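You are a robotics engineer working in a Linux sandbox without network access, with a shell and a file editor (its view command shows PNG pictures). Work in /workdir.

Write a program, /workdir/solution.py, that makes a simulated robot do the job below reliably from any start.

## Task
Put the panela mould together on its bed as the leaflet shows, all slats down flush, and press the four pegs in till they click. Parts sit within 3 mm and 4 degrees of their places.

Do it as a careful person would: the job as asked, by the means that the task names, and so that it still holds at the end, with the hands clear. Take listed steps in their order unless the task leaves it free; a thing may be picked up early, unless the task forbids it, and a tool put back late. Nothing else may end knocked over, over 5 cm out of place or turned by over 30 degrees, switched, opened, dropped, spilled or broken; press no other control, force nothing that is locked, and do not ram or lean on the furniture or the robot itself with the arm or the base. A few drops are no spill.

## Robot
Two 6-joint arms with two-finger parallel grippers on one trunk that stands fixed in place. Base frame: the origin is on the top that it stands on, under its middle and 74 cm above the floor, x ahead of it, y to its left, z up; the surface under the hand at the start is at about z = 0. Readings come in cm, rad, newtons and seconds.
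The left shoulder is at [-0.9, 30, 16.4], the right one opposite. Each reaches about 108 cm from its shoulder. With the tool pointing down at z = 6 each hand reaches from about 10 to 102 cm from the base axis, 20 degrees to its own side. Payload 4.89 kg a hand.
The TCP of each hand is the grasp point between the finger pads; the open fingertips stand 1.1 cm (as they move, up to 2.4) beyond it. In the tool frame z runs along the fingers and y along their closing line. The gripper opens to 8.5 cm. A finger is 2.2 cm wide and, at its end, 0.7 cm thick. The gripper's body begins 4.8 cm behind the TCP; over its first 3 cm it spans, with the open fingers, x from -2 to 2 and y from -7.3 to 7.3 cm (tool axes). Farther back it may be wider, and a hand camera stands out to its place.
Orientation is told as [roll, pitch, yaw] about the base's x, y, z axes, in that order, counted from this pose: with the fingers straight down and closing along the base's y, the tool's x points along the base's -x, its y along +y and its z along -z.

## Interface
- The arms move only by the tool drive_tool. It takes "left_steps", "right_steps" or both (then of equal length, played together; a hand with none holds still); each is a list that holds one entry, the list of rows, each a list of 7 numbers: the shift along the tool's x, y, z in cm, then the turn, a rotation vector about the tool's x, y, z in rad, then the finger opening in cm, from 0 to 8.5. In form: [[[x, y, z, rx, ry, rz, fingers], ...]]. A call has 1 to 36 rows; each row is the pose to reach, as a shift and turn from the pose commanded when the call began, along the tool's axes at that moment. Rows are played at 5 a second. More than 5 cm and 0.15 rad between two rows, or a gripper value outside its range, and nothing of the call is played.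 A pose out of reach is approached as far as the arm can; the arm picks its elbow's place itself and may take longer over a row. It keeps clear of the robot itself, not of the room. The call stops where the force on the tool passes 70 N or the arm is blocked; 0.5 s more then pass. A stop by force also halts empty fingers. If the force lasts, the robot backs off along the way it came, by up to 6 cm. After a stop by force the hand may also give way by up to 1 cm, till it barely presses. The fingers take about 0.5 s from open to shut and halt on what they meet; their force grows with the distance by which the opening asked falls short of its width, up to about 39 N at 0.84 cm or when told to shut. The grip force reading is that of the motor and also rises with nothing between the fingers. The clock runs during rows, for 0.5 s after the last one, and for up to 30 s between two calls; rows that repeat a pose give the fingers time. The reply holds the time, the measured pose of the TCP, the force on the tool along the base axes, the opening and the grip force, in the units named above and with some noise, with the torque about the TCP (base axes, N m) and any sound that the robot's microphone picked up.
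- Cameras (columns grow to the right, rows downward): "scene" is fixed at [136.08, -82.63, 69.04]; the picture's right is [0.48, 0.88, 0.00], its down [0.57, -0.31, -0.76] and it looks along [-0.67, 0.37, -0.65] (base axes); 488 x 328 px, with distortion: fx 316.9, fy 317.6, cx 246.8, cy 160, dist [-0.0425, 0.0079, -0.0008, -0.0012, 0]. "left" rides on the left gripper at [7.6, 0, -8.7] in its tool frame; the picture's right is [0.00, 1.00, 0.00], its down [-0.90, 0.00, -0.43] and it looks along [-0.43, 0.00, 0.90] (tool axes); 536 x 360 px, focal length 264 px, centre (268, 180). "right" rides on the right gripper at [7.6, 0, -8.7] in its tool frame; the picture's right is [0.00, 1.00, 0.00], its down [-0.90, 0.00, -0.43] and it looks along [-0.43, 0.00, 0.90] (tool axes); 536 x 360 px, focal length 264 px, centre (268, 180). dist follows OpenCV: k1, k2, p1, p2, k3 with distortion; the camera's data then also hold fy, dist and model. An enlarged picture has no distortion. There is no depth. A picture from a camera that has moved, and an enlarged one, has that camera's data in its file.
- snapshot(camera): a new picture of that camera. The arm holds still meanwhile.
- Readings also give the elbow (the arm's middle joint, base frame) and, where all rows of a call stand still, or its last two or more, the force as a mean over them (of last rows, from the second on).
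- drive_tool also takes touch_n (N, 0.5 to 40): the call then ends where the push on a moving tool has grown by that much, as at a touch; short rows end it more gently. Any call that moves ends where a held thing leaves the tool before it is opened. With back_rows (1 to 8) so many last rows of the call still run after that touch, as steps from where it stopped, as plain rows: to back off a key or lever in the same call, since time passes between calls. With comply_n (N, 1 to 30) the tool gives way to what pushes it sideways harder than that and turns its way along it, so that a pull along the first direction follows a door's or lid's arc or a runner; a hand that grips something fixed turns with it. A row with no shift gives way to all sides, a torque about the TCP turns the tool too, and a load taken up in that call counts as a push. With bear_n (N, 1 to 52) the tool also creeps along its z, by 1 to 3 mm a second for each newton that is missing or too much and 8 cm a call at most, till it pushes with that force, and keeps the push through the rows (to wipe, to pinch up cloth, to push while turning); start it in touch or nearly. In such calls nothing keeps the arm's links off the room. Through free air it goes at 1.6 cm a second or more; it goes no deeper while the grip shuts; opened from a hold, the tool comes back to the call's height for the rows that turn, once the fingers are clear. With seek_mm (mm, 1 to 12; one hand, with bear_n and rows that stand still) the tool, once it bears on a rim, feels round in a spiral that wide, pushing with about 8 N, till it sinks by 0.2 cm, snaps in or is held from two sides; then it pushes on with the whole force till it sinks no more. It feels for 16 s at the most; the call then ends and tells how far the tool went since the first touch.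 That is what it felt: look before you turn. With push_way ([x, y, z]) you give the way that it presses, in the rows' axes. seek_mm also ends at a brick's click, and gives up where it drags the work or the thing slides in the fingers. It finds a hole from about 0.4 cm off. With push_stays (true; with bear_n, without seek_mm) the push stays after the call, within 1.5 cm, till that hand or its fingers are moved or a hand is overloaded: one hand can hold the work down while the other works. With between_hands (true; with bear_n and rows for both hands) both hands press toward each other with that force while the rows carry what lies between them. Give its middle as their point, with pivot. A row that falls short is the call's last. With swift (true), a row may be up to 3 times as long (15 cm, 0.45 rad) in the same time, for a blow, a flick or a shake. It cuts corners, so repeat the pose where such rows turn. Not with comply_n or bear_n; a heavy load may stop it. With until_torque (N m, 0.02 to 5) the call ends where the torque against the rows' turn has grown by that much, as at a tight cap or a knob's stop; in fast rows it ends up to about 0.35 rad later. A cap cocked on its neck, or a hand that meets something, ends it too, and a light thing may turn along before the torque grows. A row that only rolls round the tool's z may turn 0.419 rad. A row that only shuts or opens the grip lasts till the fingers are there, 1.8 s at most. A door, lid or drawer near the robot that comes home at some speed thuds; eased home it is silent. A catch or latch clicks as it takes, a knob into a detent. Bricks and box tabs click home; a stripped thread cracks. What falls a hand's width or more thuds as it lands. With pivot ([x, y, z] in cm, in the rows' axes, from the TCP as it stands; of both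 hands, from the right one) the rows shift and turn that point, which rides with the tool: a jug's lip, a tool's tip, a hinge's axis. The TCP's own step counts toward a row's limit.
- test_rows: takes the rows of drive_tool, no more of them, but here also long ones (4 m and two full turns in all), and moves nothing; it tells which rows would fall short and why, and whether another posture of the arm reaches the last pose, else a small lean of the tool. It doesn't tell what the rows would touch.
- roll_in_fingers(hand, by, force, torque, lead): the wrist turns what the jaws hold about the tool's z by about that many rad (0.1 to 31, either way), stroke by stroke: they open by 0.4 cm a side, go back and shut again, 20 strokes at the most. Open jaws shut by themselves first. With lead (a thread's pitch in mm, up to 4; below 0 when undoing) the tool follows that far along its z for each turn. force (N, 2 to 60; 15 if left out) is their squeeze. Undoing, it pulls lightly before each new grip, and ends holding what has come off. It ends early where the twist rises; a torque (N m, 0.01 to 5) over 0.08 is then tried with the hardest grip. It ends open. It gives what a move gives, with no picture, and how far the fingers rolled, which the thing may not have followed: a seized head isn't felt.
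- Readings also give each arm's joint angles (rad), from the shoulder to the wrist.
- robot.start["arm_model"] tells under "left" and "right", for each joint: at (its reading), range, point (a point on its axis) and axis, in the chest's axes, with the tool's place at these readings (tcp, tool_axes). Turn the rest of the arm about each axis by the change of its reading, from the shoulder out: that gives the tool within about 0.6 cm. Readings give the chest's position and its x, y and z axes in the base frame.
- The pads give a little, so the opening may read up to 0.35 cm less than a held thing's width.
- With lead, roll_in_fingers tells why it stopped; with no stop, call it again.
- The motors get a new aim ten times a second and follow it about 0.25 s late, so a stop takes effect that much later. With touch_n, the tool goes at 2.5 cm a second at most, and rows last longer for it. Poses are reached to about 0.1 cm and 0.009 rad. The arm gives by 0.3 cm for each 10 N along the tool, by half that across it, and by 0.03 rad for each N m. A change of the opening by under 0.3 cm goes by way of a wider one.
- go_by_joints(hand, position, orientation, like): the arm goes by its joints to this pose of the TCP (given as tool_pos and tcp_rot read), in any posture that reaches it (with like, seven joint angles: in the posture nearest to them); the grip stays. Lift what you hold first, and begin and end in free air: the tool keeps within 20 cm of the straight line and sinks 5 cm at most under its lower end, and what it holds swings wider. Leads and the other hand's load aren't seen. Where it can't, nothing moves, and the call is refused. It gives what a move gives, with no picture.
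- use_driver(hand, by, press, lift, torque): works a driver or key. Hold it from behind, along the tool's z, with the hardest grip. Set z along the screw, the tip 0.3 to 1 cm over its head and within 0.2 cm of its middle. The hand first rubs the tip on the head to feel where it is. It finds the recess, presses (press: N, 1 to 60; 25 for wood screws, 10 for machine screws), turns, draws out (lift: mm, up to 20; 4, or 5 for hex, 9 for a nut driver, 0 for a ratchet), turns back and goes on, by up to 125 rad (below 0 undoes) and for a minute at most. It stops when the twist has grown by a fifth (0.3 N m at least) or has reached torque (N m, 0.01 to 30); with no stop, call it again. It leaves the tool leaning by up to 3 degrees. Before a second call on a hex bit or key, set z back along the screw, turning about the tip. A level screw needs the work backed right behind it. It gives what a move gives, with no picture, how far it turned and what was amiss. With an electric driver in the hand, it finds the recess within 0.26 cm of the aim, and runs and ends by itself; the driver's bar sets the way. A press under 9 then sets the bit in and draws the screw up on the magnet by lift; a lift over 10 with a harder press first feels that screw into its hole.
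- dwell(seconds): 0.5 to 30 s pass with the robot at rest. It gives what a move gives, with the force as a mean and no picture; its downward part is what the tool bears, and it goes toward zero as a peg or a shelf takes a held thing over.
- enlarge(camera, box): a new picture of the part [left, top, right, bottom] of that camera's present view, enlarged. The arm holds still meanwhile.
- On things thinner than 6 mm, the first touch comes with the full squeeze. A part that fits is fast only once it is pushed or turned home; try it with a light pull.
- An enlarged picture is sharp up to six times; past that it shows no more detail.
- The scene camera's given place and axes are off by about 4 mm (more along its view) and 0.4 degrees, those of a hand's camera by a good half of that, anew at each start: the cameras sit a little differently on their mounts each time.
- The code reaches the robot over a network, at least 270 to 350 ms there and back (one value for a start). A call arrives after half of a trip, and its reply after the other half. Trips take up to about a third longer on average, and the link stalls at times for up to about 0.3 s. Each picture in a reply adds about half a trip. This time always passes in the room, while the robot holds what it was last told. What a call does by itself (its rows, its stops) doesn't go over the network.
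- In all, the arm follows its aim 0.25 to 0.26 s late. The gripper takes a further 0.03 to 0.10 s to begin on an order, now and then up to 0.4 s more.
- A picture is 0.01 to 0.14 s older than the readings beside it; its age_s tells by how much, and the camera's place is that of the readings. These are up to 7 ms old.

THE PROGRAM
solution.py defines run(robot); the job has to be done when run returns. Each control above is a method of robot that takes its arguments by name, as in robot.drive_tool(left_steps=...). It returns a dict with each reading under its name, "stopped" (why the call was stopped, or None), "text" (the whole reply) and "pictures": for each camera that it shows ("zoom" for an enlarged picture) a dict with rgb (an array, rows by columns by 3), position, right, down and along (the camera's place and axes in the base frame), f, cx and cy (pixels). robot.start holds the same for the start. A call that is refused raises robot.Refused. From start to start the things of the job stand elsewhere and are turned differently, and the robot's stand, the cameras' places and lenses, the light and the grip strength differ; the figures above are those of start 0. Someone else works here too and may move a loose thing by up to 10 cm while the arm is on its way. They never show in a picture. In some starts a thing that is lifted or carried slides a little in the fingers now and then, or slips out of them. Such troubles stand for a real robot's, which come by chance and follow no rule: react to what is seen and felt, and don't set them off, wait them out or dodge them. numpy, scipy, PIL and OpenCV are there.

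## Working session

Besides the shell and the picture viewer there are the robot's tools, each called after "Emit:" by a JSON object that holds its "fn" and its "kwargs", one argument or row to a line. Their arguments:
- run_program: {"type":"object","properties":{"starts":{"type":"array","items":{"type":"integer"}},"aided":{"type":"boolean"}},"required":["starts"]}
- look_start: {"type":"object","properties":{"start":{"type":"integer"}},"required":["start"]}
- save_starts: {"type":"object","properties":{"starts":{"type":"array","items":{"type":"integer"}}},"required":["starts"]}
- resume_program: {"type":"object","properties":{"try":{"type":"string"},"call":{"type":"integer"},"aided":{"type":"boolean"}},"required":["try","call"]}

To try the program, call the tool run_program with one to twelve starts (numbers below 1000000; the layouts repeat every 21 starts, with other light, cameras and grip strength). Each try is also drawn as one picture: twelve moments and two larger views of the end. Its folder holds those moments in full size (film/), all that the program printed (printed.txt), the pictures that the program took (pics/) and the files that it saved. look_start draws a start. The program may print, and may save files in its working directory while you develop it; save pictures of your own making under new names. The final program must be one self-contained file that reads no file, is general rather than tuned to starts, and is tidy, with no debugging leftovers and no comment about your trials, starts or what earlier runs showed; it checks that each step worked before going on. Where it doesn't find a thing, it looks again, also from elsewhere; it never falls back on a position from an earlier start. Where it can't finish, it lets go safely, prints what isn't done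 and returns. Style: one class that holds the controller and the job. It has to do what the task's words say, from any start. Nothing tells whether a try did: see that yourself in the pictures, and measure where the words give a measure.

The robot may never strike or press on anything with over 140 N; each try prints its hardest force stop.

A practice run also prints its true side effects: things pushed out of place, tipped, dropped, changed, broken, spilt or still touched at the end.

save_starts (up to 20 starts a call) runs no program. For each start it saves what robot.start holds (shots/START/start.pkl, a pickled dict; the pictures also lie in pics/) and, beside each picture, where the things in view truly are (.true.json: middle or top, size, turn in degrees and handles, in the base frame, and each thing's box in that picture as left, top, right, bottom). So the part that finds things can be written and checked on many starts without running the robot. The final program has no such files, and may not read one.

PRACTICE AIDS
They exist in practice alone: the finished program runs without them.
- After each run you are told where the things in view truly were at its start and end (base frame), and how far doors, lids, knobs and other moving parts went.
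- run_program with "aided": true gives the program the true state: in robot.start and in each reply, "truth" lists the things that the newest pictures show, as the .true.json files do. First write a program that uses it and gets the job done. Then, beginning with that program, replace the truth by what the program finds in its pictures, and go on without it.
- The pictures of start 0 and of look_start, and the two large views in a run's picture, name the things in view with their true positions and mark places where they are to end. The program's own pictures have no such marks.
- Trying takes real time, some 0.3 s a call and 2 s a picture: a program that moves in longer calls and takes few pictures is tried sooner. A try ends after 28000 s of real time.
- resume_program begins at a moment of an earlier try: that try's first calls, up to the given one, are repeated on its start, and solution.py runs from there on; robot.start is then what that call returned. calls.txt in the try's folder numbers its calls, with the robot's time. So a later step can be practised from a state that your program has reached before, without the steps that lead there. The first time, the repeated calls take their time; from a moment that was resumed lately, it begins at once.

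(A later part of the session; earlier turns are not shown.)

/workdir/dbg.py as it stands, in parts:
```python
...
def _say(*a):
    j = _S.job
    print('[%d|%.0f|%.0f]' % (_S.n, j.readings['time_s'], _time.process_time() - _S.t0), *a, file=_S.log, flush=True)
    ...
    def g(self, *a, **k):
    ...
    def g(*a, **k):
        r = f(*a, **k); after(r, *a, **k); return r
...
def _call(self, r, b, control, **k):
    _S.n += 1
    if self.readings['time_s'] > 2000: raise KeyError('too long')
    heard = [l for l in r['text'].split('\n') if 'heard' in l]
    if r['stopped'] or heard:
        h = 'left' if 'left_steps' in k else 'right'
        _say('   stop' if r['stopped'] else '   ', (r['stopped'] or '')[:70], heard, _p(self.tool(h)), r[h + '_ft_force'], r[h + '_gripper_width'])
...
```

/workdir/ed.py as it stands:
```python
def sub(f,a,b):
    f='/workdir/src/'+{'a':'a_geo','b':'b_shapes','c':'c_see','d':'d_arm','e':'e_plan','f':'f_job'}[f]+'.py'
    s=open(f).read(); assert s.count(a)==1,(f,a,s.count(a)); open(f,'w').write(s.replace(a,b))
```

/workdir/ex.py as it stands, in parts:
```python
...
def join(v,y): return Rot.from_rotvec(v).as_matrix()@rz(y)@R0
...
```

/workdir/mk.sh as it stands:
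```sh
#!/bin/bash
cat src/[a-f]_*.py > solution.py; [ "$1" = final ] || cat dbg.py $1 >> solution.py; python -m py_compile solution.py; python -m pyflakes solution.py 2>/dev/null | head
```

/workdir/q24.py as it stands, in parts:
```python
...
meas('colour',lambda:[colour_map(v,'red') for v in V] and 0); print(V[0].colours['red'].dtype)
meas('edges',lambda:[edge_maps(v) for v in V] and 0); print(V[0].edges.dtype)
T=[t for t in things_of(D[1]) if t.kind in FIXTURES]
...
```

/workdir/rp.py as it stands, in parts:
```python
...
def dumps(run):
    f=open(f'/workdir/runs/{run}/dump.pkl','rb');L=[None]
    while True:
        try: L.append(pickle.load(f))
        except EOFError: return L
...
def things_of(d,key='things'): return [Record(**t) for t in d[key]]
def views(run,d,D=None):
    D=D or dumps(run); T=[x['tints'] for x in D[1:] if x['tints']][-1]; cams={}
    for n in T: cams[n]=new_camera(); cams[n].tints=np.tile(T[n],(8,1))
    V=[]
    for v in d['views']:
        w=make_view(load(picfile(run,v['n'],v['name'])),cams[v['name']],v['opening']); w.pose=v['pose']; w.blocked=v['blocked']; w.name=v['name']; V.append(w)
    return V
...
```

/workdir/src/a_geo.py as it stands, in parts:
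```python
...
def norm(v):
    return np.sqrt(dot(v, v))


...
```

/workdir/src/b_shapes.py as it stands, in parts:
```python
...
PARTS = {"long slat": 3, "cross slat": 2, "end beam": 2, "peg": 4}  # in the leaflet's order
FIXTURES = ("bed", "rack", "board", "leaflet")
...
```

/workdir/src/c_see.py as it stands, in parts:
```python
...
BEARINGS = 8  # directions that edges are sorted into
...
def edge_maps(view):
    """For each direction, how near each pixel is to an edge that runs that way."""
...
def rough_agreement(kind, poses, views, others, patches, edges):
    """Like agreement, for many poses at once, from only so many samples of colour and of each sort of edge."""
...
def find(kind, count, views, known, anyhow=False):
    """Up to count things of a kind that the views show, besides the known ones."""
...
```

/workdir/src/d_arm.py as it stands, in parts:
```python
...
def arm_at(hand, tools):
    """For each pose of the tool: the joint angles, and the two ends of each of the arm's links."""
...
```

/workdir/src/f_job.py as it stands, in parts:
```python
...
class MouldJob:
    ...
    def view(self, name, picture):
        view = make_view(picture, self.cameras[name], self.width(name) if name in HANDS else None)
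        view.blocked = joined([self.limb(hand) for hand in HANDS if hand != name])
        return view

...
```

View /workdir/v/a.png

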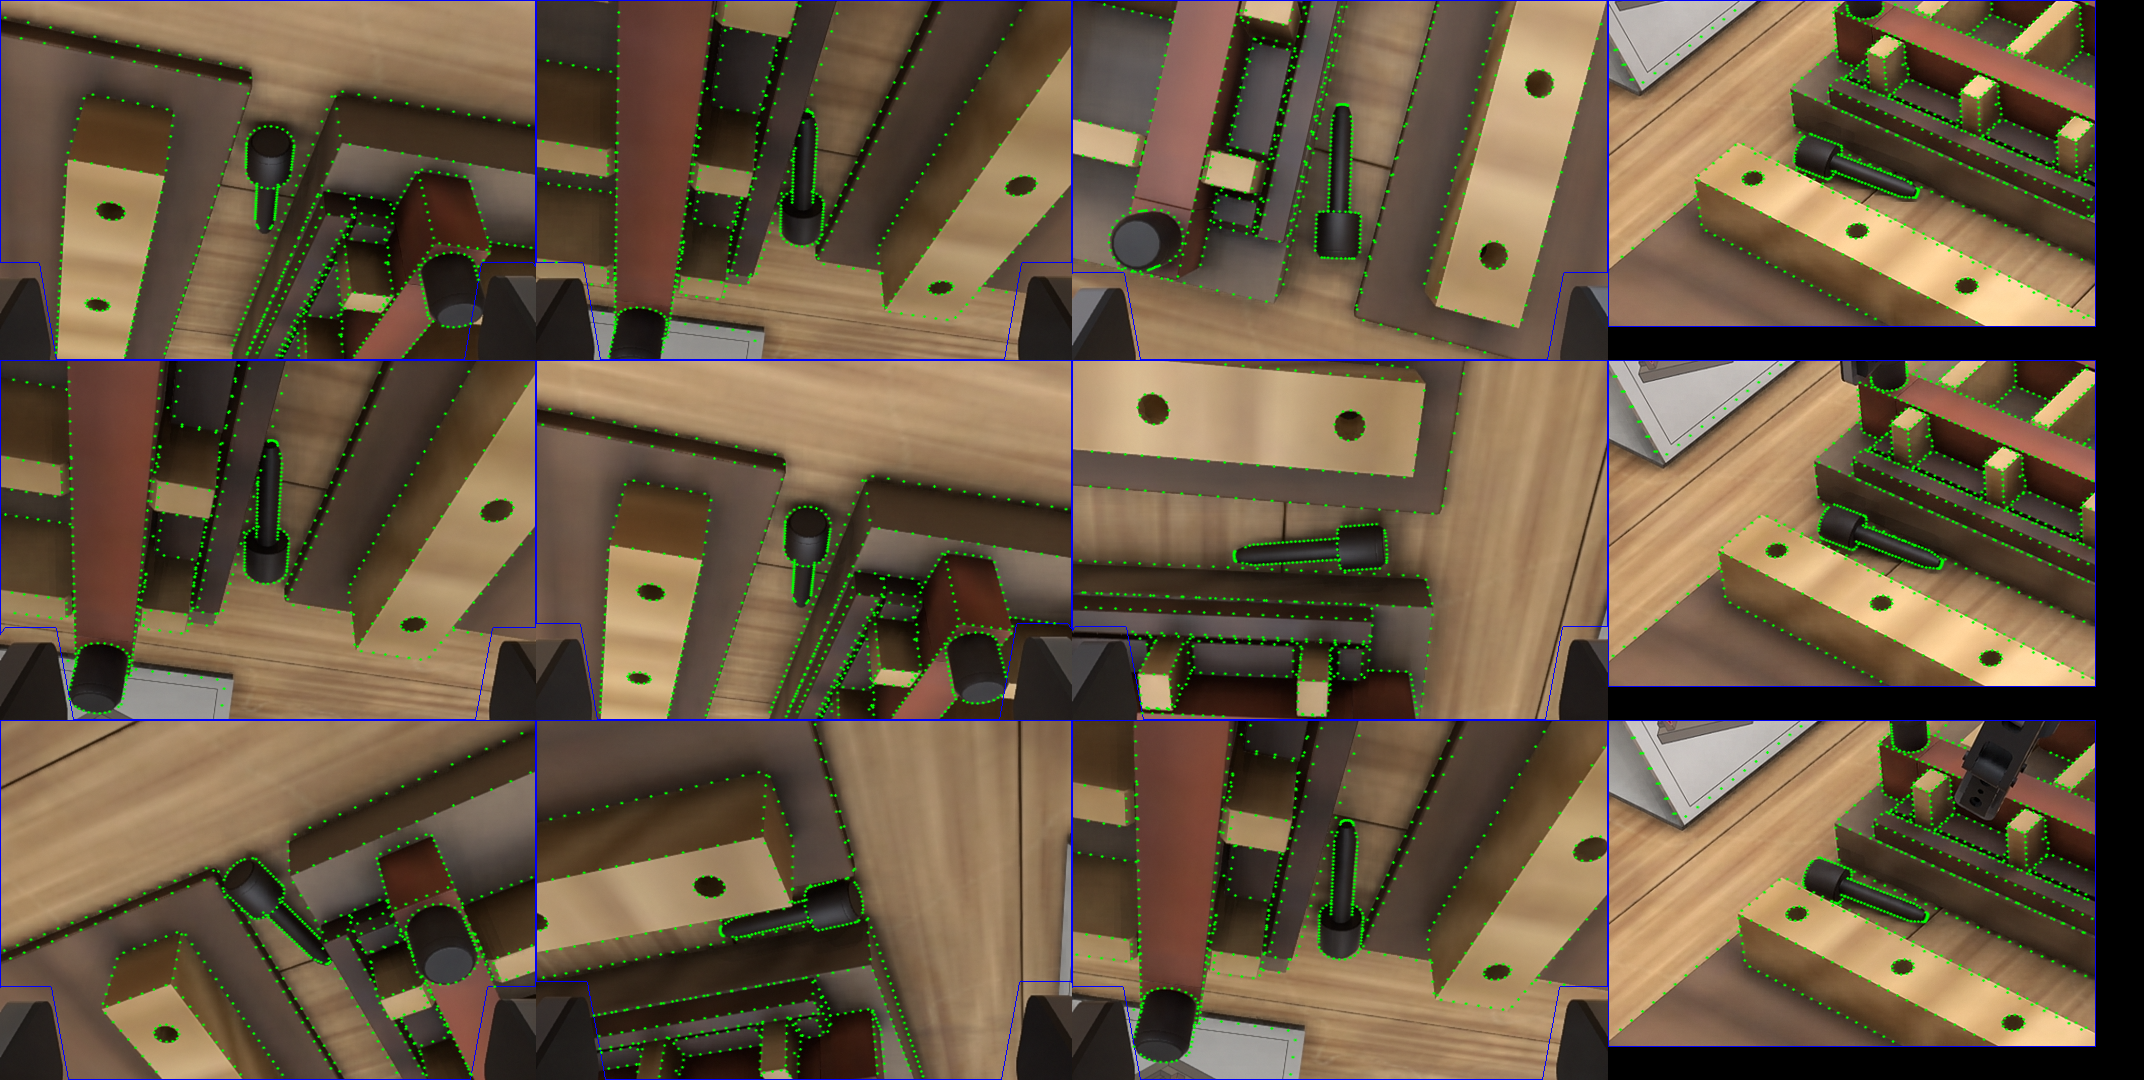

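```bash
cd /workdir && cp -r src src_bak4 && grep -n "edge_maps\|colour_map" src/*.py | cut -c1-140 && python - <<'E'
from ed import sub
sub('c','''        view.colours = {name: like / total for name, like in likeness.items()}
    return view.colours[colour]
''','''        view.colours = {name: cv2.convertScaleAbs(like / total, alpha=255) for name, like in likeness.items()}
    return view.colours[colour] / np.float32(255)
''')
sub('c','''def edge_maps(view):
    """For each direction, how near each pixel is to an edge that runs that way."""
''','''def edge_nearness(view, bearings, rows, columns):
    """From 0 to 1, how near each of these pixels is to an edge that runs with its bearing."""
''')
sub('c','''        view.edges = np.array([cv2.GaussianBlur(cv2.dilate(one, np.ones((2 * reach + 1,) * 2)), (0, 0), reach)
                               for one in maps])
    return view.edges
''','''        maps = [cv2.GaussianBlur(cv2.dilate(one, np.ones((2 * reach + 1,) * 2)), (0, 0), reach) for one in maps]
        view.edges = np.array([cv2.convertScaleAbs(one, alpha=255) for one in maps])
    return view.edges[bearings, rows, columns] / 255
''')
sub('c','"""Which of the edge maps goes with each of the edges through these points."""','"""Which of the BEARINGS each of the edges through these points has in the picture."""')
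sub('c','(edge_maps(view)[bearings, rows, columns] * inside)','(edge_nearness(view, bearings, rows, columns) * inside)')
sub('c','values = edge_maps(view)[bearings, rows, columns]','values = edge_nearness(view, bearings, rows, columns)')
sub('c','''    scores = [rough_agreement(kind, batch, views, others, patches, edges)
              for batch in np.array_split(poses, len(poses) // 4000 + 1)]
''','''    scores = [rough_agreement(kind, batch, views, others, patches, edges) for batch in batches(poses, 3000)]
''')
sub('e','''    joints = arm_at(hand, tools)[0]
    slack =''','''    joints = np.concatenate([arm_at(hand, batch)[0] for batch in batches(tools, 5000)])
    slack =''')
sub('e','for batch in np.array_split(order, len(order) // 400 + 1):','for batch in batches(order, 400):')
sub('f','for some in np.array_split([*path, path[-1]], len(path) // 22 + 1):','for some in batches([*path, path[-1]], 23):')
sub('e','''            families.append((frame, 2 * width, face, 85 if height == z else 38, tips, range(-60, 61, 15)))
            families += [(frame, 2 * width, face, 85 if height == z else 38, [(end * (x - 3), 0)], [90 * end])
                         for end in (1, -1)]
''','''            enough = 85 if height == z else 38
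            families += [(frame, 2 * width, face, enough, tips, [slant]) for slant in range(-60, 61, 15)]
            families += [(frame, 2 * width, face, enough, [(end * (x - 3), 0)], [90 * end]) for end in (1, -1)]
''')
sub('e','''                best = Record(cost=totals[i], tool=tools[some[i]], grip=grips.poses[g[some[i]]], width=width,
''','''                best = Record(cost=totals[i], tool=tools[some][i], grip=grips.poses[g[some][i]], width=width,
''')
sub('e','''        spots = [behind + off * aside + rise * Z for off, rise in product((0, -0.4, 0.4, -0.8, 0.8), (0.2, 0.55))]
''','''        spots = [behind + off * aside + rise * Z for off in (0, -0.4, 0.4, -0.8, 0.8) for rise in (0.2, 0.37, 0.55)]
''')
sub('f','touch_n=14 if on_top else 4','touch_n=14 if on_top else 7')
E
cat src/a_geo.py
```

```text
src/c_see.py:57:def colour_map(view, colour):
src/c_see.py:78:def edge_maps(view):
src/c_see.py:234:                values.append(colour_map(view, colour)[rows, columns])
src/c_see.py:254:        scores += (edge_maps(view)[bearings, rows, columns] * inside).sum(axis=1)
src/c_see.py:333:    beside = cv2.dilate(colour_map(view, colour), np.ones((7, 7)))[rows, columns] > 0.5
src/c_see.py:366:        black = cv2.GaussianBlur(colour_map(view, "black") * view.clear, (0, 0), 0.45 * view.per_cm)
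src/c_see.py:406:                values = colour_map(view, colour)[rows, columns]
src/c_see.py:409:                values = edge_maps(view)[bearings, rows, columns]
"""Assemble the panela mould: long slats, cross slats, end beams, then the four pegs.

Lengths are in cm and angles in rad. A pose is a 4 x 4 matrix in the base frame. A slat's own
x runs along it and its z points up as it sits in the mould; a peg's origin is the middle of its
head and its z points from the tip to the head.
"""
from contextlib import suppress
from functools import cache, partial
from itertools import product
from types import SimpleNamespace as Record

import cv2
import numpy as np
from scipy.sparse.csgraph import dijkstra
from scipy.spatial.transform import Rotation

# ---------------------------------------------------------------- poses

DEG = np.pi / 180
X, Y, Z = np.eye(3)
DOWN = np.diag([-1.0, 1.0, -1.0])  # the tool's axes at roll = pitch = yaw = 0
CORNERS = np.array(list(product((-1.0, 1.0), repeat=3)))


def dot(a, b):
    return np.einsum("...i,...i->...", a, b)


def norm(v):
    return np.sqrt(dot(v, v))


def unit(v):
    return v / np.maximum(norm(v), 1e-9)[..., None]


def turn(vector):
    """Rotation matrix of a rotation vector."""
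    return cv2.Rodrigues(np.asarray(vector, float))[0]


def turns_about(axis, angles):
    return Rotation.from_rotvec(angles[:, None] * axis).as_matrix()


def turn_of(matrix):
    return Rotation.from_matrix(matrix[:3, :3]).as_rotvec()


def turn_onto(a, b):
    """The least rotation that takes the direction a to b."""
    axis = np.cross(a, b)
    return turn(unit(axis) * np.arctan2(norm(axis), a @ b))


def pose(place=(0, 0, 0), axes=None):
    matrix = np.eye(4)
    matrix[:3, 3] = place
    if axes is not None:
        matrix[:3, :3] = axes
    return matrix


def stacked(places, axes):
    """Many poses at once."""
    matrices = np.tile(np.eye(4), (len(places), 1, 1))
    matrices[:, :3, 3], matrices[:, :3, :3] = places, axes
    return matrices


def inverse(matrix):
    return pose(-matrix[:3, :3].T @ matrix[:3, 3], matrix[:3, :3].T)


def carry(matrix, points):
    return np.asarray(points) @ matrix[:3, :3].T + matrix[:3, 3]


def shifted(matrix, by):
    return pose(by) @ matrix


def heading(vector):
    return np.arctan2(vector[1], vector[0])


def wrap(angle):
    return (angle + np.pi) % (2 * np.pi) - np.pi


def combinations(*choices):
    """All ways to take one of each of the choices, as rows."""
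    return np.array(list(product(*choices)))


def spaced(low, high, step):
    """Evenly spaced numbers from low to high, at most step apart."""
    return np.linspace(low, high, int(np.ceil((high - low) / step - 1e-9)) + 1)


# ---------------------------------------------------------------- solids
# A solid is a set of boxes: (their poses, their half sizes).

NOTHING = np.empty((0, 4, 4)), np.empty((0, 3))


def box(xs, ys, zs, frame=np.eye(4)):
    low, high = np.sort([xs, ys, zs], axis=1).T
    return (frame @ pose((low + high) / 2))[None], ((high - low) / 2)[None]


def joined(solids):
    return tuple(np.concatenate(column) for column in zip(NOTHING, *solids))


def moved(matrix, solid):
    return matrix @ solid[0], solid[1]


def within(solid, points):
    """The points in each box's own frame: boxes x points x 3."""
    return (points[None] - solid[0][:, None, :3, 3]) @ solid[0][:, :3, :3]


def box_distances(solid, points):
    """Signed distances: boxes x points."""
    x, y, z = np.moveaxis(np.abs(within(solid, points)) - solid[1][:, None], 2, 0)
    outside = np.sqrt(np.maximum(x, 0) ** 2 + np.maximum(y, 0) ** 2 + np.maximum(z, 0) ** 2)
    return outside + np.minimum(np.maximum(np.maximum(x, y), z), 0)


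def distance(solid, points):
    return box_distances(solid, points).min(axis=0, initial=99.0)


def hidden(solid, points, eye, shrink):
    """Which points the solid hides from the eye."""
    if not len(solid[1]) or not len(points):
        return np.zeros(len(points), bool)
    start = within(solid, points)
    way = within(solid, eye[None]) - start + 1e-9
    half = np.maximum(solid[1][:, None] - shrink, 0.01)
    a, b = (-half - start) / way, (half - start) / way
    enter, leave = np.minimum(a, b).max(axis=2), np.maximum(a, b).min(axis=2)
    return ((enter < leave) & (leave > 0) & (enter < 1)).any(axis=0)


def skin(solid, step):
    """Points on the faces of the boxes."""
    points = []
    for frame, half in zip(*solid):
        grid = combinations(*[spaced(-h, h, step) for h in half])
        points.append(carry(frame, grid[(np.abs(grid) > half - 1e-6).any(axis=1)]))
    return np.concatenate(points)
```

```bash
cd /workdir && python - <<'E'
from ed import sub
sub('a','''def spaced(low''','''def batches(items, size):
    return np.array_split(items, len(items) // size + 1)


def spaced(low''')
E
sed -i 's/edge_maps(v) for v in V\] and 0); print(V\[0\].edges.dtype)/edge_nearness(v,0,0,0) for v in V] and 0)/' q24.py; sed -i 's/> 2000: raise/> 4500: raise/' dbg.py
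cat >> dbg.py <<'E'
    import resource; _say('END maxrss', resource.getrusage(0).ru_maxrss // 1024)
E
./mk.sh; python q24.py
```

```text
start 12.7109375
imports 91.37890625
dumps 91.37890625
views                        kept 45 peak 55 rss 140 maxrss 151
12 (360, 536, 3) float32
colour                       kept 11 peak 30 rss 172 maxrss 172
uint8
edges                        kept 18 peak 29 rss 180 maxrss 180
find bed                     kept 0 peak 7 rss 183 maxrss 183
find long slat               kept 0 peak 43 rss 181 maxrss 223
find peg                     kept 0 peak 51 rss 191 maxrss 240
find cross slat              kept 0 peak 63 rss 223 maxrss 265
grips long slat              kept 1 peak 17 rss 188 maxrss 265
4644
grips cross slat             kept 0 peak 7 rss 188 maxrss 265
2935
grips end beam               kept 1 peak 10 rss 188 maxrss 265
3421
grips peg                    kept 1 peak 4 rss 188 maxrss 265
2970
seat                         kept 0 peak 21 rss 188 maxrss 265
pick long slat               kept 0 peak 37 rss 188 maxrss 265
pick long slat               kept 0 peak 37 rss 188 maxrss 265
pick long slat               kept 0 peak 37 rss 188 maxrss 265
seat                         kept 0 peak 22 rss 188 maxrss 265
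pick peg                     kept 0 peak 28 rss 188 maxrss 265
pick peg                     kept 0 peak 28 rss 188 maxrss 265
pick peg                     kept 0 peak 28 rss 188 maxrss 265
pick peg                     kept 0 peak 28 rss 188 maxrss 265
seat                         kept 0 peak 20 rss 188 maxrss 265
pick long slat               kept 0 peak 37 rss 188 maxrss 265
pick long slat               kept 0 peak 37 rss 188 maxrss 265
pick long slat               kept 0 peak 37 rss 188 maxrss 265
seat                         kept 0 peak 54 rss 188 maxrss 265
pick end beam                kept 0 peak 21 rss 188 maxrss 265
pick end beam                kept 0 peak 21 rss 188 maxrss 265
```

```bash
cd /workdir && cat > q25.py <<'E'
from rp import *
for run in sys.argv[1:]:
    D=dumps(run); V=views(run,D[2],D); old=things_of(D[2]); T=[t for t in old if t.kind in FIXTURES]
    out=[]
    for k in ('end beam','cross slat','long slat','peg'):
        F=find(k,PARTS[k],V,T); T=T+F
        for o in [t for t in old if t.kind==k]:
            d=[norm((f.pose-o.pose)[:3,3]) for f in F]
            out.append('%s %.2f/%.2f'%(k[0],min(d,default=99),F[int(np.argmin(d))].score-o.score if F else 0))
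    print(run,' '.join(out),flush=True)
E
python q25.py 022_start1016 022_start1017 022_start1019 022_start1020 022_start1031 021_start1012; python q5.py p 6 9 10 11 12 17
```

```text
022_start1016 e 0.00/0.00 e 0.00/0.00 c 0.01/0.00 c 0.00/0.00 l 0.00/-0.00 l 0.00/-0.00 l 0.00/-0.00 p 0.00/0.00 p 0.00/0.00 p 0.05/0.01 p 0.00/-0.00
022_start1017 e 0.00/-0.00 e 0.00/-0.00 c 0.00/-0.00 c 0.00/-0.00 l 0.00/-0.00 l 0.00/-0.00 l 0.00/-0.00 p 0.00/0.00 p 0.00/-0.00 p 0.00/0.00 p 0.00/0.00
022_start1019 e 0.01/0.00 e 0.00/0.00 c 0.00/-0.00 c 0.00/-0.00 l 0.00/0.00 l 0.00/0.00 l 0.00/0.00 p 0.00/0.00 p 0.00/0.00 p 0.00/0.00 p 0.00/0.00
022_start1020 e 0.00/0.00 e 0.00/0.00 c 0.00/-0.00 c 0.00/-0.00 l 0.00/-0.00 l 0.00/-0.00 l 0.00/-0.00 p 0.00/0.00 p 0.00/0.00 p 0.00/0.00 p 0.00/0.00
022_start1031 e 0.00/-0.00 e 0.00/-0.00 c 0.00/-0.00 c 0.00/-0.00 l 0.00/0.00 l 0.00/0.00 l 0.00/0.00 p 0.00/0.00 p 0.00/0.00 p 0.00/0.00 p 0.00/0.00
021_start1012 e 0.00/-0.00 e 0.01/-0.00 c 0.00/-0.00 c 0.01/-0.00 l 0.00/-0.00 l 0.00/-0.00 l 0.00/-0.00 p 0.00/0.00 p 0.00/0.00 p 0.00/0.00 p 0.00/0.00
6 peg (74.91 -65.21 2.20|h-38.8 t79.4) c13.7 w7.1 o8.3 tool(73.27 -67.14 2.70|h138.4 t150.1) 
9 peg (75.84 -49.05 0.99|h-35.0 t85.2) c15.8 w7.1 o7.8 tool(74.63 -51.45 2.11|h136.0 t164.3) 
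10 peg (84.53 -56.92 2.17|h-18.7 t83.6) c12.4 w2.0 o2.7 tool(84.61 -58.12 4.28|h65.1 t164.7) 
11 peg (76.12 -51.80 1.16|h-118.8 t97.4) c9.4 w1.0 o2.2 tool(78.31 -51.58 3.66|h-174.2 t172.6) 
11 peg (74.34 -57.31 2.03|h-32.2 t79.3) NONE drag (np.float64(11.0), array([-6.568, -7.541,  0.   ]))
12 peg (77.43 -64.87 2.23|h-74.3 t77.2) c9.9 w1.0 o2.2 tool(74.59 -67.75 3.17|h-133.8 t157.9) 
12 peg (100.52 -50.10 2.23|h-30.1 t84.9) c7.7 w2.0 o3.2 tool(99.97 -49.95 4.24|h55.8 t164.2) 
12 peg (78.94 -47.29 1.11|h-58.1 t83.6) c9.4 w1.0 o1.7 tool(81.48 -46.29 3.02|h-158.7 t173.6) 
17 peg (69.76 -62.54 1.14|h-7.5 t97.9) c9.3 w2.0 o2.7 tool(69.71 -63.01 3.15|h-96.1 t177.9) 
```

Emit:
{"fn": "run_program", "kwargs": {
  "starts": [1044,1024,1025,1026,1027,1028,1029,1032,1033,1034,1037,1038]
}}

```text
start 1044: the program ran to its end; ended at 895 s after 429 calls; force stops 0; side effects: none; picture: runs/023_start1044/film.png
truly, at the start (base frame, cm): panela mould bed middle [61.8, -38.8, 2.2], turned 138.0 degrees; long slat middle [93.4, -66.4, 2.8], turned -135.0 degrees; long slat middle [89.5, -62.6, 2.8], turned -135.0 degrees; long slat middle [70.1, -69.6, 2.6], turned 41.0 degrees; cross slat middle [29.3, -22.7, 2.8], turned 52.0 degrees; end beam middle [46.2, -15.3, 2.8], turned 37.0 degrees; cross slat middle [28.4, -17.1, 2.8], turned -134.0 degrees; end beam middle [30.6, -2.3, 2.5], turned -51.0 degrees; locking peg middle [84.6, -39.2, 3.5], turned 119.0 degrees; locking peg middle [68.2, -65.3, 3.5], turned -77.0 degrees; locking peg middle [74.3, -71.5, 3.5], turned -139.0 degrees; locking peg middle [91.7, -38.3, 3.5], turned -97.0 degrees; mould leaflet middle [35.2, -55.3, 13.3], turned 140.0 degrees; cross slat board middle [39.4, -17.7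, 0.5], turned 135.0 degrees; red t-shirt middle [19.1, 15.5, 3.5]
truly, at the end (base frame, cm): panela mould bed middle [61.8, -38.8, 2.2], turned 138.0 degrees; long slat middle [61.8, -38.9, 4.9], turned 138.0 degrees; long slat middle [57.6, -43.4, 4.9], turned 138.0 degrees; long slat middle [66.0, -34.3, 4.9], turned 138.0 degrees; cross slat middle [59.2, -36.5, 4.9], turned 48.0 degrees; end beam middle [69.9, -46.2, 4.9], turned 48.0 degrees; cross slat middle [64.4, -41.3, 4.9], turned -132.0 degrees; end beam middle [53.7, -31.5, 4.9], turned -132.0 degrees; locking peg middle [76.0, -39.6, 5.2], turned 122.0 degrees; locking peg middle [59.8, -24.7, 5.2], turned -80.0 degrees; locking peg middle [63.8, -53.0, 5.2], turned -161.0 degrees; locking peg middle [47.5, -38.2, 5.2], turned -88.0 degrees; long slat board middle [86.6, -59.7, 2.3], turned 135.0 degrees; cross slat board middle [39.4, -17.7, 0.5], turned 135.0 degrees
All slats are flush and all pegs are home.

start 1024: the program ran to its end; ended at 1054 s after 479 calls; force stops 0; side effects: none; picture: runs/023_start1024/film.png
truly, at the start (base frame, cm): panela mould bed middle [62.9, -38.9, 2.2], turned 135.0 degrees; long slat middle [87.0, -70.8, 2.8], turned 47.0 degrees; long slat middle [89.5, -62.6, 2.8], turned -135.0 degrees; long slat middle [85.6, -58.7, 2.8], turned -135.0 degrees; cross slat middle [44.6, -28.3, 2.8], turned 27.0 degrees; end beam middle [44.6, -17.7, 2.8], turned -135.0 degrees; cross slat middle [32.7, -2.3, 1.8], turned 54.0 degrees; end beam middle [37.8, -17.0, 2.8], turned -134.0 degrees; locking peg middle [97.9, -70.7, 3.5], turned 146.0 degrees; locking peg middle [68.1, -63.3, 3.5], turned -180.0 degrees; locking peg middle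 [77.9, -26.4, 3.5], turned 29.0 degrees; locking peg middle [78.0, -49.3, 1.4], turned -138.0 degrees; mould leaflet middle [36.8, -56.3, 13.3], turned 120.0 degrees; cross slat board middle [42.1, -15.2, 0.5], turned 135.0 degrees; long slat board middle [86.6, -59.7, 2.3], turned 135.0 degrees; red t-shirt middle [19.1, 15.5, 3.5]
truly, at the end (base frame, cm): panela mould bed middle [62.9, -38.9, 2.2], turned 135.0 degrees; long slat middle [67.3, -34.4, 4.9], turned -45.0 degrees; long slat middle [63.0, -38.8, 4.9], turned -45.0 degrees; long slat middle [58.6, -43.2, 4.9], turned -45.0 degrees; cross slat middle [60.5, -36.4, 4.9], turned 45.0 degrees; end beam middle [55.2, -31.0, 4.9], turned -135.0 degrees; cross slat middle [65.4, -41.4, 4.9], turned 45.0 degrees; end beam middle [70.7, -46.6, 4.9], turned -135.0 degrees; locking peg middle [77.2, -40.2, 5.2], turned -178.0 degrees; locking peg middle [48.7, -37.5, 5.2], turned 142.0 degrees; locking peg middle [64.3, -53.1, 5.2], turned 11.0 degrees; locking peg middle [61.6, -24.7, 5.2], turned -76.0 degrees; mould leaflet middle [36.8, -56.3, 13.3], turned 120.0 degrees; long slat board middle [86.6, -59.7, 2.3], turned 135.0 degrees
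Trying again: the end beam seems to have moved.
All slats are flush and all pegs are home.

start 1025: the program ran to its end; ended at 940 s after 451 calls; force stops 0; side effects: none; picture: runs/023_start1025/film.png
truly, at the start (base frame, cm): panela mould bed middle [60.7, -42.3, 2.2], turned 136.0 degrees; long slat middle [89.5, -70.4, 2.8], turned -131.0 degrees; long slat middle [91.8, -61.7, 2.8], turned -138.0 degrees; long slat middle [90.2, -54.2, 2.8], turned -128.0 degrees; cross slat middle [48.9, -21.8, 2.8], turned -141.0 degrees; end beam middle [45.1, -17.2, 2.8], turned -141.0 degrees; cross slat middle [41.3, -12.5, 2.8], turned -141.0 degrees; end beam middle [35.9, -2.4, 2.7], turned -105.0 degrees; locking peg middle [80.8, -32.7, 3.5], turned -33.0 degrees; locking peg middle [72.7, -22.5, 3.5], turned -11.0 degrees; locking peg middle [68.7, -69.0, 3.5], turned -140.0 degrees; locking peg middle [70.1, -60.1, 1.4], turned 178.0 degrees; mould leaflet middle [37.0, -54.7, 13.3], turned 131.0 degrees; cross slat board middle [42.9, -14.5, 0.5], turned 129.0 degrees; red t-shirt middle [19.1, 15.5, 3.5]
truly, at the end (base frame, cm): panela mould bed middle [60.7, -42.3, 2.2], turned 136.0 degrees; long slat middle [65.0, -37.9, 4.9], turned -44.0 degrees; long slat middle [60.7, -42.3, 4.9], turned 136.0 degrees; long slat middle [56.3, -46.7, 4.9], turned -44.0 degrees; cross slat middle [58.1, -39.9, 4.9], turned -134.0 degrees; end beam middle [68.5, -50.1, 4.9], turned -134.0 degrees; cross slat middle [63.2, -44.8, 4.9], turned -135.0 degrees; end beam middle [52.8, -34.6, 4.9], turned -135.0 degrees; locking peg middle [46.5, -41.1, 5.2], turned 39.0 degrees; locking peg middle [62.1, -56.5, 5.2], turned -7.0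 degrees; locking peg middle [74.9, -43.5, 5.2], turned -146.0 degrees; locking peg middle [59.2, -28.1, 5.2], turned 30.0 degrees; long slat board middle [89.1, -58.7, 2.3], turned 132.0 degrees; mould leaflet middle [37.0, -54.7, 13.3], turned 131.0 degrees; cross slat board middle [42.9, -14.4, 0.5], turned 129.0 degrees
truly, parts that move: snack box lid turns from 90 (shut) to 0 (open) degrees: 0 at the start, 0 to 0 on the way, 0 at the end
All slats are flush and all pegs are home.

start 1026: the program ran to its end; ended at 920 s after 436 calls; force stops 0; side effects: none; picture: runs/023_start1026/film.png
truly, at the start (base frame, cm): panela mould bed middle [62.9, -38.9, 2.2], turned 135.0 degrees; long slat middle [93.4, -66.4, 2.8], turned -135.0 degrees; long slat middle [89.5, -62.6, 2.8], turned -135.0 degrees; long slat middle [87.3, -33.9, 1.8], turned 133.0 degrees; cross slat middle [48.3, -13.3, 2.8], turned 33.0 degrees; end beam middle [31.6, -25.8, 2.8], turned -139.0 degrees; cross slat middle [35.9, -13.9, 2.8], turned -136.0 degrees; end beam middle [27.7, -4.1, 2.6], turned -94.0 degrees; locking peg middle [76.3, -51.3, 2.6], turned 12.0 degrees; locking peg middle [72.9, -71.0, 3.5], turned 46.0 degrees; locking peg middle [64.5, -61.7, 3.5], turned -143.0 degrees; locking peg middle [99.2, -69.2, 3.5], turned 106.0 degrees; cross slat board middle [37.6, -15.7, 0.5], turned 134.0 degrees; mould leaflet middle [48.7, -65.4, 13.3], turned 134.0 degrees; red t-shirt middle [19.1, 15.5, 3.5]
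truly, at the end (base frame, cm): panela mould bed middle [62.9, -38.9, 2.2], turned 135.0 degrees; long slat middle [67.4, -34.5, 4.9], turned -45.0 degrees; long slat middle [63.0, -38.9, 4.9], turned 135.0 degrees; long slat middle [58.6, -43.3, 4.9], turned 135.0 degrees; cross slat middle [65.4, -41.4, 4.9], turned 45.0 degrees; end beam middle [55.2, -31.1, 4.9], turned -135.0 degrees; cross slat middle [60.5, -36.4, 4.9], turned -135.0 degrees; end beam middle [70.7, -46.7, 4.9], turned -135.0 degrees; locking peg middle [61.6, -24.7, 5.2], turned 72.0 degrees; locking peg middle [48.7, -37.5, 5.2], turned 63.0 degrees; locking peg middle [64.3, -53.1, 5.2], turned -136.0 degrees; locking peg middle [77.2, -40.2, 5.2], turned 138.0 degrees; cross slat board middle [37.6, -15.7, 0.5], turned 134.0 degrees; mould leaflet middle [48.7, -65.4, 13.3], turned 134.0 degrees
All slats are flush and all pegs are home.

start 1027: the program ran to its end; ended at 953 s after 457 calls; force stops 0; side effects: none; picture: runs/023_start1027/film.png
truly, at the start (base frame, cm): panela mould bed middle [59.9, -40.2, 2.2], turned 135.0 degrees; long slat middle [93.3, -66.1, 2.8], turned -136.0 degrees; long slat middle [84.3, -68.2, 2.8], turned -128.0 degrees; long slat middle [85.6, -58.2, 2.8], turned -136.0 degrees; cross slat middle [42.7, -25.3, 2.8], turned 43.0 degrees; end beam middle [67.4, -17.9, 2.4], turned -26.0 degrees; cross slat middle [35.0, -19.8, 2.8], turned -169.0 degrees; end beam middle [34.1, -7.0, 2.8], turned 38.0 degrees; locking peg middle [94.7, -43.7, 0.8], turned -115.0 degrees; locking peg middle [67.3, -68.4, 3.5], turned 161.0 degrees; locking peg middle [95.0, -72.2, 3.5], turned 52.0 degrees; locking peg middle [77.1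, -60.3, 4.0], turned 170.0 degrees; mould leaflet middle [40.1, -57.5, 13.3], turned 125.0 degrees; cross slat board middle [42.5, -14.7, 0.5], turned 135.0 degrees
truly, at the end (base frame, cm): panela mould bed middle [59.9, -40.2, 2.2], turned 135.0 degrees; long slat middle [64.3, -35.9, 4.9], turned -45.0 degrees; long slat middle [59.9, -40.2, 4.9], turned -45.0 degrees; long slat middle [55.5, -44.6, 4.9], turned 135.0 degrees; cross slat middle [62.3, -42.7, 4.9], turned 45.0 degrees; end beam middle [52.2, -32.4, 4.9], turned -135.0 degrees; cross slat middle [57.4, -37.8, 4.9], turned -136.0 degrees; end beam middle [67.7, -48.0, 4.9], turned 45.0 degrees; locking peg middle [58.7, -25.9, 5.2], turned -42.0 degrees; locking peg middle [61.1, -54.4, 5.2], turned -28.0 degrees; locking peg middle [45.7, -38.7, 5.2], turned -111.0 degrees; locking peg middle [74.1, -41.6, 5.2], turned -135.0 degrees; cross slat board middle [42.5, -14.7, 0.5], turned 135.0 degrees; mould leaflet middle [40.1, -57.5, 13.3], turned 125.0 degrees
truly, parts that move: snack box lid turns from 90 (shut) to 0 (open) degrees: 0 at the start, 0 to 0 on the way, 0 at the end
All slats are flush and all pegs are home.

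start 1028: the program ran to its end; ended at 1023 s after 473 calls; force stops 0; side effects: none; picture: runs/023_start1028/film.png
truly, at the start (base frame, cm): panela mould bed middle [65.5, -36.7, 2.2], turned 133.0 degrees; long slat middle [93.4, -66.4, 2.8], turned -135.0 degrees; long slat middle [89.5, -62.6, 2.8], turned -135.0 degrees; long slat middle [85.6, -58.7, 2.8], turned -135.0 degrees; cross slat middle [51.0, -20.7, 2.8], turned -130.0 degrees; end beam middle [40.0, -6.4, 2.8], turned -52.0 degrees; cross slat middle [32.3, -22.2, 2.8], turned 49.0 degrees; end beam middle [26.7, -14.9, 2.8], turned -105.0 degrees; locking peg middle [79.8, -27.1, 3.5], turned 25.0 degrees; locking peg middle [74.2, -64.5, 1.8], turned 123.0 degrees; locking peg middle [97.5, -68.9, 3.5], turned -128.0 degrees; locking peg middle [90.7, -74.8, 1.3], turned 95.0 degrees; mould leaflet middle [41.4, -61.9, 13.3], turned 131.0 degrees; cross slat board middle [40.6, -16.4, 0.5], turned 138.0 degrees
truly, at the end (base frame, cm): panela mould bed middle [65.5, -36.7, 2.2], turned 133.0 degrees; long slat middle [70.0, -32.4, 4.9], turned -47.0 degrees; long slat middle [61.0, -40.9, 4.9], turned -47.0 degrees; long slat middle [65.5, -36.7, 4.9], turned -47.0 degrees; cross slat middle [63.1, -34.1, 4.9], turned -137.0 degrees; end beam middle [73.0, -44.7, 4.9], turned -137.0 degrees; cross slat middle [67.9, -39.3, 4.9], turned 43.0 degrees; end beam middle [58.0, -28.6, 4.9], turned -137.0 degrees; locking peg middle [66.3, -50.9, 5.2], turned 17.0 degrees; locking peg middle [64.6, -22.4, 5.2], turned 58.0 degrees; locking peg middle [51.3, -34.9, 5.2], turned -125.0 degrees; locking peg middle [79.6, -38.5, 5.2], turned 29.0 degrees; cross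 slat board middle [40.6, -16.4, 0.5], turned 138.0 degrees; long slat board middle [86.6, -59.7, 2.3], turned 135.0 degrees
All slats are flush and all pegs are home.

start 1029: the program ran to its end; ended at 983 s after 456 calls; force stops 0; side effects: none; picture: runs/023_start1029/film.png
truly, at the start (base frame, cm): panela mould bed middle [66.0, -41.9, 2.2], turned 139.0 degrees; long slat middle [99.3, -64.1, 2.8], turned 53.0 degrees; long slat middle [87.8, -70.0, 2.8], turned -134.0 degrees; long slat middle [90.2, -60.8, 2.8], turned -131.0 degrees; cross slat middle [51.0, -25.2, 2.8], turned -126.0 degrees; end beam middle [43.6, -23.4, 2.8], turned -143.0 degrees; cross slat middle [44.0, -14.6, 2.8], turned -139.0 degrees; end beam middle [37.4, -1.6, 2.5], turned -51.0 degrees; locking peg middle [100.8, -55.3, 1.8], turned -29.0 degrees; locking peg middle [70.8, -65.2, 3.5], turned -129.0 degrees; locking peg middle [100.3, -69.3, 1.8], turned -65.0 degrees; locking peg middle [84.7, -37.9, 3.5], turned 48.0 degrees; mould leaflet middle [52.0, -70.4, 13.3], turned 126.0 degrees; cross slat board middle [45.6, -16.5, 0.5], turned 131.0 degrees; red t-shirt middle [22.7, 11.9, 3.5]
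truly, at the end (base frame, cm): panela mould bed middle [66.0, -41.9, 2.2], turned 139.0 degrees; long slat middle [70.1, -37.2, 4.9], turned 139.0 degrees; long slat middle [66.0, -41.9, 4.9], turned -41.0 degrees; long slat middle [62.0, -46.6, 4.9], turned 139.0 degrees; cross slat middle [63.4, -39.6, 4.9], turned -131.0 degrees; end beam middle [74.3, -49.1, 4.9], turned -131.0 degrees; cross slat middle [68.7, -44.2, 4.9], turned -131.0 degrees; end beam middle [57.8, -34.7, 4.9], turned -131.0 degrees; locking peg middle [63.7, -27.8, 5.2], turned 136.0 degrees; locking peg middle [51.8, -41.5, 5.2], turned -156.0 degrees; locking peg middle [80.3, -42.3, 5.2], turned 47.0 degrees; locking peg middle [68.3, -56.0, 5.2], turned 29.0 degrees; mould leaflet middle [52.0, -70.4, 13.3], turned 126.0 degrees; long slat board middle [91.3, -61.8, 2.3], turned 139.0 degrees; cross slat board middle [45.6, -16.5, 0.5], turned 131.0 degrees
Trying again: the peg slipped out of the right hand.
All slats are flush and all pegs are home.

start 1032: the program ran to its end; ended at 1271 s after 571 calls; force stops 0; side effects: none; picture: runs/023_start1032/film.png
truly, at the start (base frame, cm): panela mould bed middle [62.9, -39.8, 2.2], turned -132.0 degrees; long slat middle [95.2, -70.2, 2.8], turned 54.0 degrees; long slat middle [89.7, -64.0, 2.8], turned -140.0 degrees; long slat middle [86.1, -59.9, 2.8], turned -140.0 degrees; cross slat middle [49.9, -28.1, 1.1], turned 28.0 degrees; end beam middle [41.0, -22.4, 2.8], turned 44.0 degrees; cross slat middle [38.9, -12.2, 2.8], turned -137.0 degrees; end beam middle [27.8, -2.3, 2.5], turned 173.0 degrees; locking peg middle [85.2, -34.4, 3.5], turned -165.0 degrees; locking peg middle [75.5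, -49.3, 0.8], turned -179.0 degrees; locking peg middle [87.4, -53.8, 1.8], turned -51.0 degrees; locking peg middle [93.8, -44.7, 3.5], turned 42.0 degrees; mould leaflet middle [43.4, -62.8, 13.3], turned 143.0 degrees; cross slat board middle [40.6, -14.0, 0.5], turned 133.0 degrees
truly, at the end (base frame, cm): panela mould bed middle [62.9, -39.8, 2.2], turned -132.0 degrees; long slat middle [62.9, -39.9, 4.9], turned 48.0 degrees; long slat middle [67.5, -44.0, 4.9], turned -132.0 degrees; long slat middle [58.3, -35.7, 4.9], turned 48.0 degrees; cross slat middle [65.3, -37.2, 4.9], turned 138.0 degrees; end beam middle [55.5, -48.0, 4.9], turned 138.0 degrees; cross slat middle [60.6, -42.4, 4.9], turned 138.0 degrees; end beam middle [70.3, -31.7, 4.9], turned 138.0 degrees; locking peg middle [62.3, -54.1, 5.2], turned 102.0 degrees; locking peg middle [77.0, -37.7, 5.2], turned 136.0 degrees; locking peg middle [63.5, -25.5, 5.2], turned -46.0 degrees; locking peg middle [48.8, -41.9, 5.2], turned 66.0 degrees; mould leaflet middle [43.4, -62.8, 13.3], turned 143.0 degrees; long slat board middle [87.1, -61.0, 2.3], turned 130.0 degrees
Trying again: the long slat slipped out of the right hand.
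Trying again: the end beam slipped out of the right hand.
All slats are flush and all pegs are home.

start 1033: the program ran to its end; ended at 1141 s after 519 calls; force stops 0; side effects: none; picture: runs/023_start1033/film.png
truly, at the start (base frame, cm): panela mould bed middle [60.7, -39.5, 2.2], turned 136.0 degrees; long slat middle [75.6, -72.3, 1.8], turned 134.0 degrees; long slat middle [93.5, -64.6, 2.8], turned -130.0 degrees; long slat middle [84.9, -56.9, 2.8], turned -136.0 degrees; cross slat middle [28.5, -5.5, 0.6], turned 46.0 degrees; end beam middle [42.9, -20.4, 2.8], turned 49.0 degrees; cross slat middle [43.8, -12.1, 2.8], turned 36.0 degrees; end beam middle [33.2, -10.9, 2.8], turned -133.0 degrees; locking peg middle [65.8, -19.4, 3.5], turned -64.0 degrees; locking peg middle [93.2, -73.8, 3.5], turned 128.0 degrees; locking peg middle [89.0, -59.4, 1.8], turned 106.0 degrees; locking peg middle [69.7, -58.1, 1.8], turned 125.0 degrees; mould leaflet middle [49.3, -65.8, 13.3], turned 138.0 degrees; cross slat board middle [39.4, -16.8, 0.5], turned 137.0 degrees; red t-shirt middle [19.1, 15.5, 3.5]
truly, at the end (base frame, cm): panela mould bed middle [60.7, -39.5, 2.2], turned 136.0 degrees; long slat middle [65.0, -35.1, 4.9], turned 136.0 degrees; long slat middle [60.7, -39.5, 4.9], turned -44.0 degrees; long slat middle [56.4, -44.0, 4.9], turned 136.0 degrees; cross slat middle [58.1, -37.1, 4.9], turned 46.0 degrees; end beam middle [52.7, -31.9, 4.9], turned 46.0 degrees; cross slat middle [63.2, -41.9, 4.9], turned 46.0 degrees; end beam middle [68.6, -47.2, 4.9], turned -134.0 degrees; locking peg middle [62.3, -53.7, 5.2], turned -73.0 degrees; locking peg middle [46.5, -38.5, 5.2], turned -178.0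 degrees; locking peg middle [74.9, -40.5, 5.2], turned -162.0 degrees; locking peg middle [59.0, -25.3, 5.2], turned 17.0 degrees; cross slat board middle [39.4, -16.8, 0.5], turned 137.0 degrees; mould leaflet middle [49.3, -65.8, 13.3], turned 138.0 degrees
All slats are flush and all pegs are home.

start 1034: the program ran to its end; ended at 1059 s after 501 calls; force stops 0; side effects: none; picture: runs/023_start1034/film.png
truly, at the start (base frame, cm): panela mould bed middle [62.2, -39.6, 2.2], turned 136.0 degrees; long slat middle [93.4, -66.4, 2.8], turned -135.0 degrees; long slat middle [82.7, -73.2, 2.8], turned 45.0 degrees; long slat middle [76.7, -68.4, 2.8], turned -137.0 degrees; cross slat middle [55.8, -15.4, 2.8], turned 43.0 degrees; end beam middle [28.0, -7.1, 1.8], turned 59.0 degrees; cross slat middle [44.4, -20.0, 2.8], turned 46.0 degrees; end beam middle [41.0, -17.2, 2.8], turned -134.0 degrees; locking peg middle [70.3, -65.6, 3.5], turned -90.0 degrees; locking peg middle [87.0, -39.7, 3.5], turned -175.0 degrees; locking peg middle [76.2, -52.2, 1.8], turned -31.0 degrees; locking peg middle [73.6, -27.6, 3.5], turned 129.0 degrees; mould leaflet middle [37.7, -55.7, 13.3], turned 147.0 degrees; cross slat board middle [42.2, -16.3, 0.5], turned 137.0 degrees; long slat board middle [86.6, -59.7, 2.3], turned 135.0 degrees; red t-shirt middle [19.1, 15.5, 3.5]
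truly, at the end (base frame, cm): panela mould bed middle [62.2, -39.6, 2.2], turned 136.0 degrees; long slat middle [66.5, -35.2, 4.9], turned -44.0 degrees; long slat middle [62.2, -39.6, 4.9], turned 136.0 degrees; long slat middle [57.8, -44.1, 4.9], turned 136.0 degrees; cross slat middle [64.7, -42.1, 4.9], turned 46.0 degrees; end beam middle [54.3, -31.9, 4.9], turned 46.0 degrees; cross slat middle [59.6, -37.2, 4.9], turned 46.0 degrees; end beam middle [70.0, -47.3, 4.9], turned -134.0 degrees; locking peg middle [76.4, -40.7, 5.2], turned -89.0 degrees; locking peg middle [63.7, -53.8, 5.2], turned -124.0 degrees; locking peg middle [60.7, -25.4, 5.2], turned 134.0 degrees; locking peg middle [47.9, -38.4, 5.2], turned 131.0 degrees; cross slat board middle [42.2, -16.3, 0.5], turned 137.0 degrees; mould leaflet middle [37.7, -55.7, 13.3], turned 147.0 degrees
truly, parts that move: snack box lid turns from 90 (shut) to 0 (open) degrees: 0 at the start, 0 to 0 on the way, 0 at the end
Trying again: the end beam slipped out of the right hand.
All slats are flush and all pegs are home.

start 1037: the program ran to its end; ended at 1291 s after 519 calls; force stops 0; side effects: none; picture: runs/023_start1037/film.png
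truly, at the start (base frame, cm): panela mould bed middle [64.3, -43.4, 2.2], turned 137.0 degrees; long slat middle [84.7, -73.0, 2.8], turned -136.0 degrees; long slat middle [103.5, -72.0, 1.8], turned 47.0 degrees; long slat middle [89.1, -60.2, 2.8], turned 44.0 degrees; cross slat middle [36.0, -4.7, 1.8], turned -137.0 degrees; end beam middle [57.1, -20.5, 2.8], turned 39.0 degrees; cross slat middle [43.8, -17.0, 2.8], turned -135.0 degrees; end beam middle [39.6, -12.7, 2.8], turned -135.0 degrees; locking peg middle [92.9, -41.6, 3.5], turned -108.0 degrees; locking peg middle [87.0, -47.4, 1.4], turned 110.0 degrees; locking peg middle [78.8, -68.2, 4.0], turned 47.0 degrees; locking peg middle [85.6, -39.9, 3.5], turned 113.0 degrees; mould leaflet middle [42.0, -62.4, 13.3], turned 135.0 degrees; cross slat board middle [45.6, -18.7, 0.5], turned 135.0 degrees; red t-shirt middle [22.7, 11.9, 3.5]
truly, at the end (base frame, cm): panela mould bed middle [64.3, -43.4, 2.2], turned 137.0 degrees; long slat middle [64.3, -43.4, 4.9], turned 137.0 degrees; long slat middle [68.5, -38.8, 4.9], turned 137.0 degrees; long slat middle [60.1, -48.0, 4.9], turned -43.0 degrees; cross slat middle [66.9, -45.7, 4.9], turned -133.0 degrees; end beam middle [56.3, -36.0, 4.9], turned 47.0 degrees; cross slat middle [61.7, -41.0, 4.9], turned -133.0 degrees; end beam middle [72.4, -50.9, 4.9], turned -133.0 degrees; locking peg middle [50.1, -42.6, 5.2], turned -125.0 degrees; locking peg middle [78.6, -44.2, 5.2], turned 167.0 degrees; locking peg middle [74.0, -62.9, 4.5], turned -4.0 degrees; locking peg middle [66.2, -57.5, 5.2], turned 145.0 degrees; cross slat board middle [45.6, -18.7, 0.5], turned 135.0 degrees; red t-shirt middle [22.7, 11.9, 3.5]
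No peg is to be seen on the bench.
Stopping: the mould could not be finished.
Not in place: peg.

start 1038: the program ran to its end; ended at 1134 s after 497 calls; force stops 0; side effects: none; picture: runs/023_start1038/film.png
truly, at the start (base frame, cm): panela mould bed middle [62.9, -38.9, 2.2], turned 135.0 degrees; long slat middle [87.8, -70.0, 2.8], turned -135.0 degrees; long slat middle [99.3, -70.1, 0.9], turned 55.0 degrees; long slat middle [85.6, -58.7, 2.8], turned -135.0 degrees; cross slat middle [63.3, -16.8, 2.5], turned 117.0 degrees; end beam middle [44.6, -17.7, 2.8], turned -135.0 degrees; cross slat middle [44.3, -9.1, 2.8], turned 64.0 degrees; end beam middle [27.3, -10.0, 2.6], turned -158.0 degrees; locking peg middle [85.2, -32.7, 3.5], turned 20.0 degrees; locking peg middle [71.8, -24.3, 3.5], turned 101.0 degrees; locking peg middle [61.7, -58.7, 3.5], turned -130.0 degrees; locking peg middle [74.3, -51.1, 0.8], turned 116.0 degrees; mould leaflet middle [43.2, -58.7, 13.3], turned 135.0 degrees; cross slat board middle [42.1, -15.2, 0.5], turned 135.0 degrees; long slat board middle [86.6, -59.7, 2.3], turned 135.0 degrees
truly, at the end (base frame, cm): panela mould bed middle [62.9, -38.9, 2.2], turned 135.0 degrees; long slat middle [58.6, -43.3, 4.9], turned -45.0 degrees; long slat middle [67.3, -34.5, 4.9], turned -45.0 degrees; long slat middle [63.0, -38.9, 4.9], turned -45.0 degrees; cross slat middle [60.5, -36.4, 4.9], turned 45.0 degrees; end beam middle [70.7, -46.6, 4.9], turned -135.0 degrees; cross slat middle [65.5, -41.3, 4.9], turned 45.0 degrees; end beam middle [55.1, -31.2, 4.9], turned -135.0 degrees; locking peg middle [48.7, -37.5, 5.2], turned 48.0 degrees; locking peg middle [64.3, -53.1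, 5.2], turned 60.0 degrees; locking peg middle [77.2, -40.2, 5.2], turned -84.0 degrees; locking peg middle [61.6, -24.7, 5.2], turned -29.0 degrees; long slat board middle [86.6, -59.7, 2.3], turned 135.0 degrees; mould leaflet middle [43.2, -58.7, 13.3], turned 135.0 degrees; cross slat board middle [42.1, -15.2, 0.5], turned 135.0 degrees
All slats are flush and all pegs are home.
```

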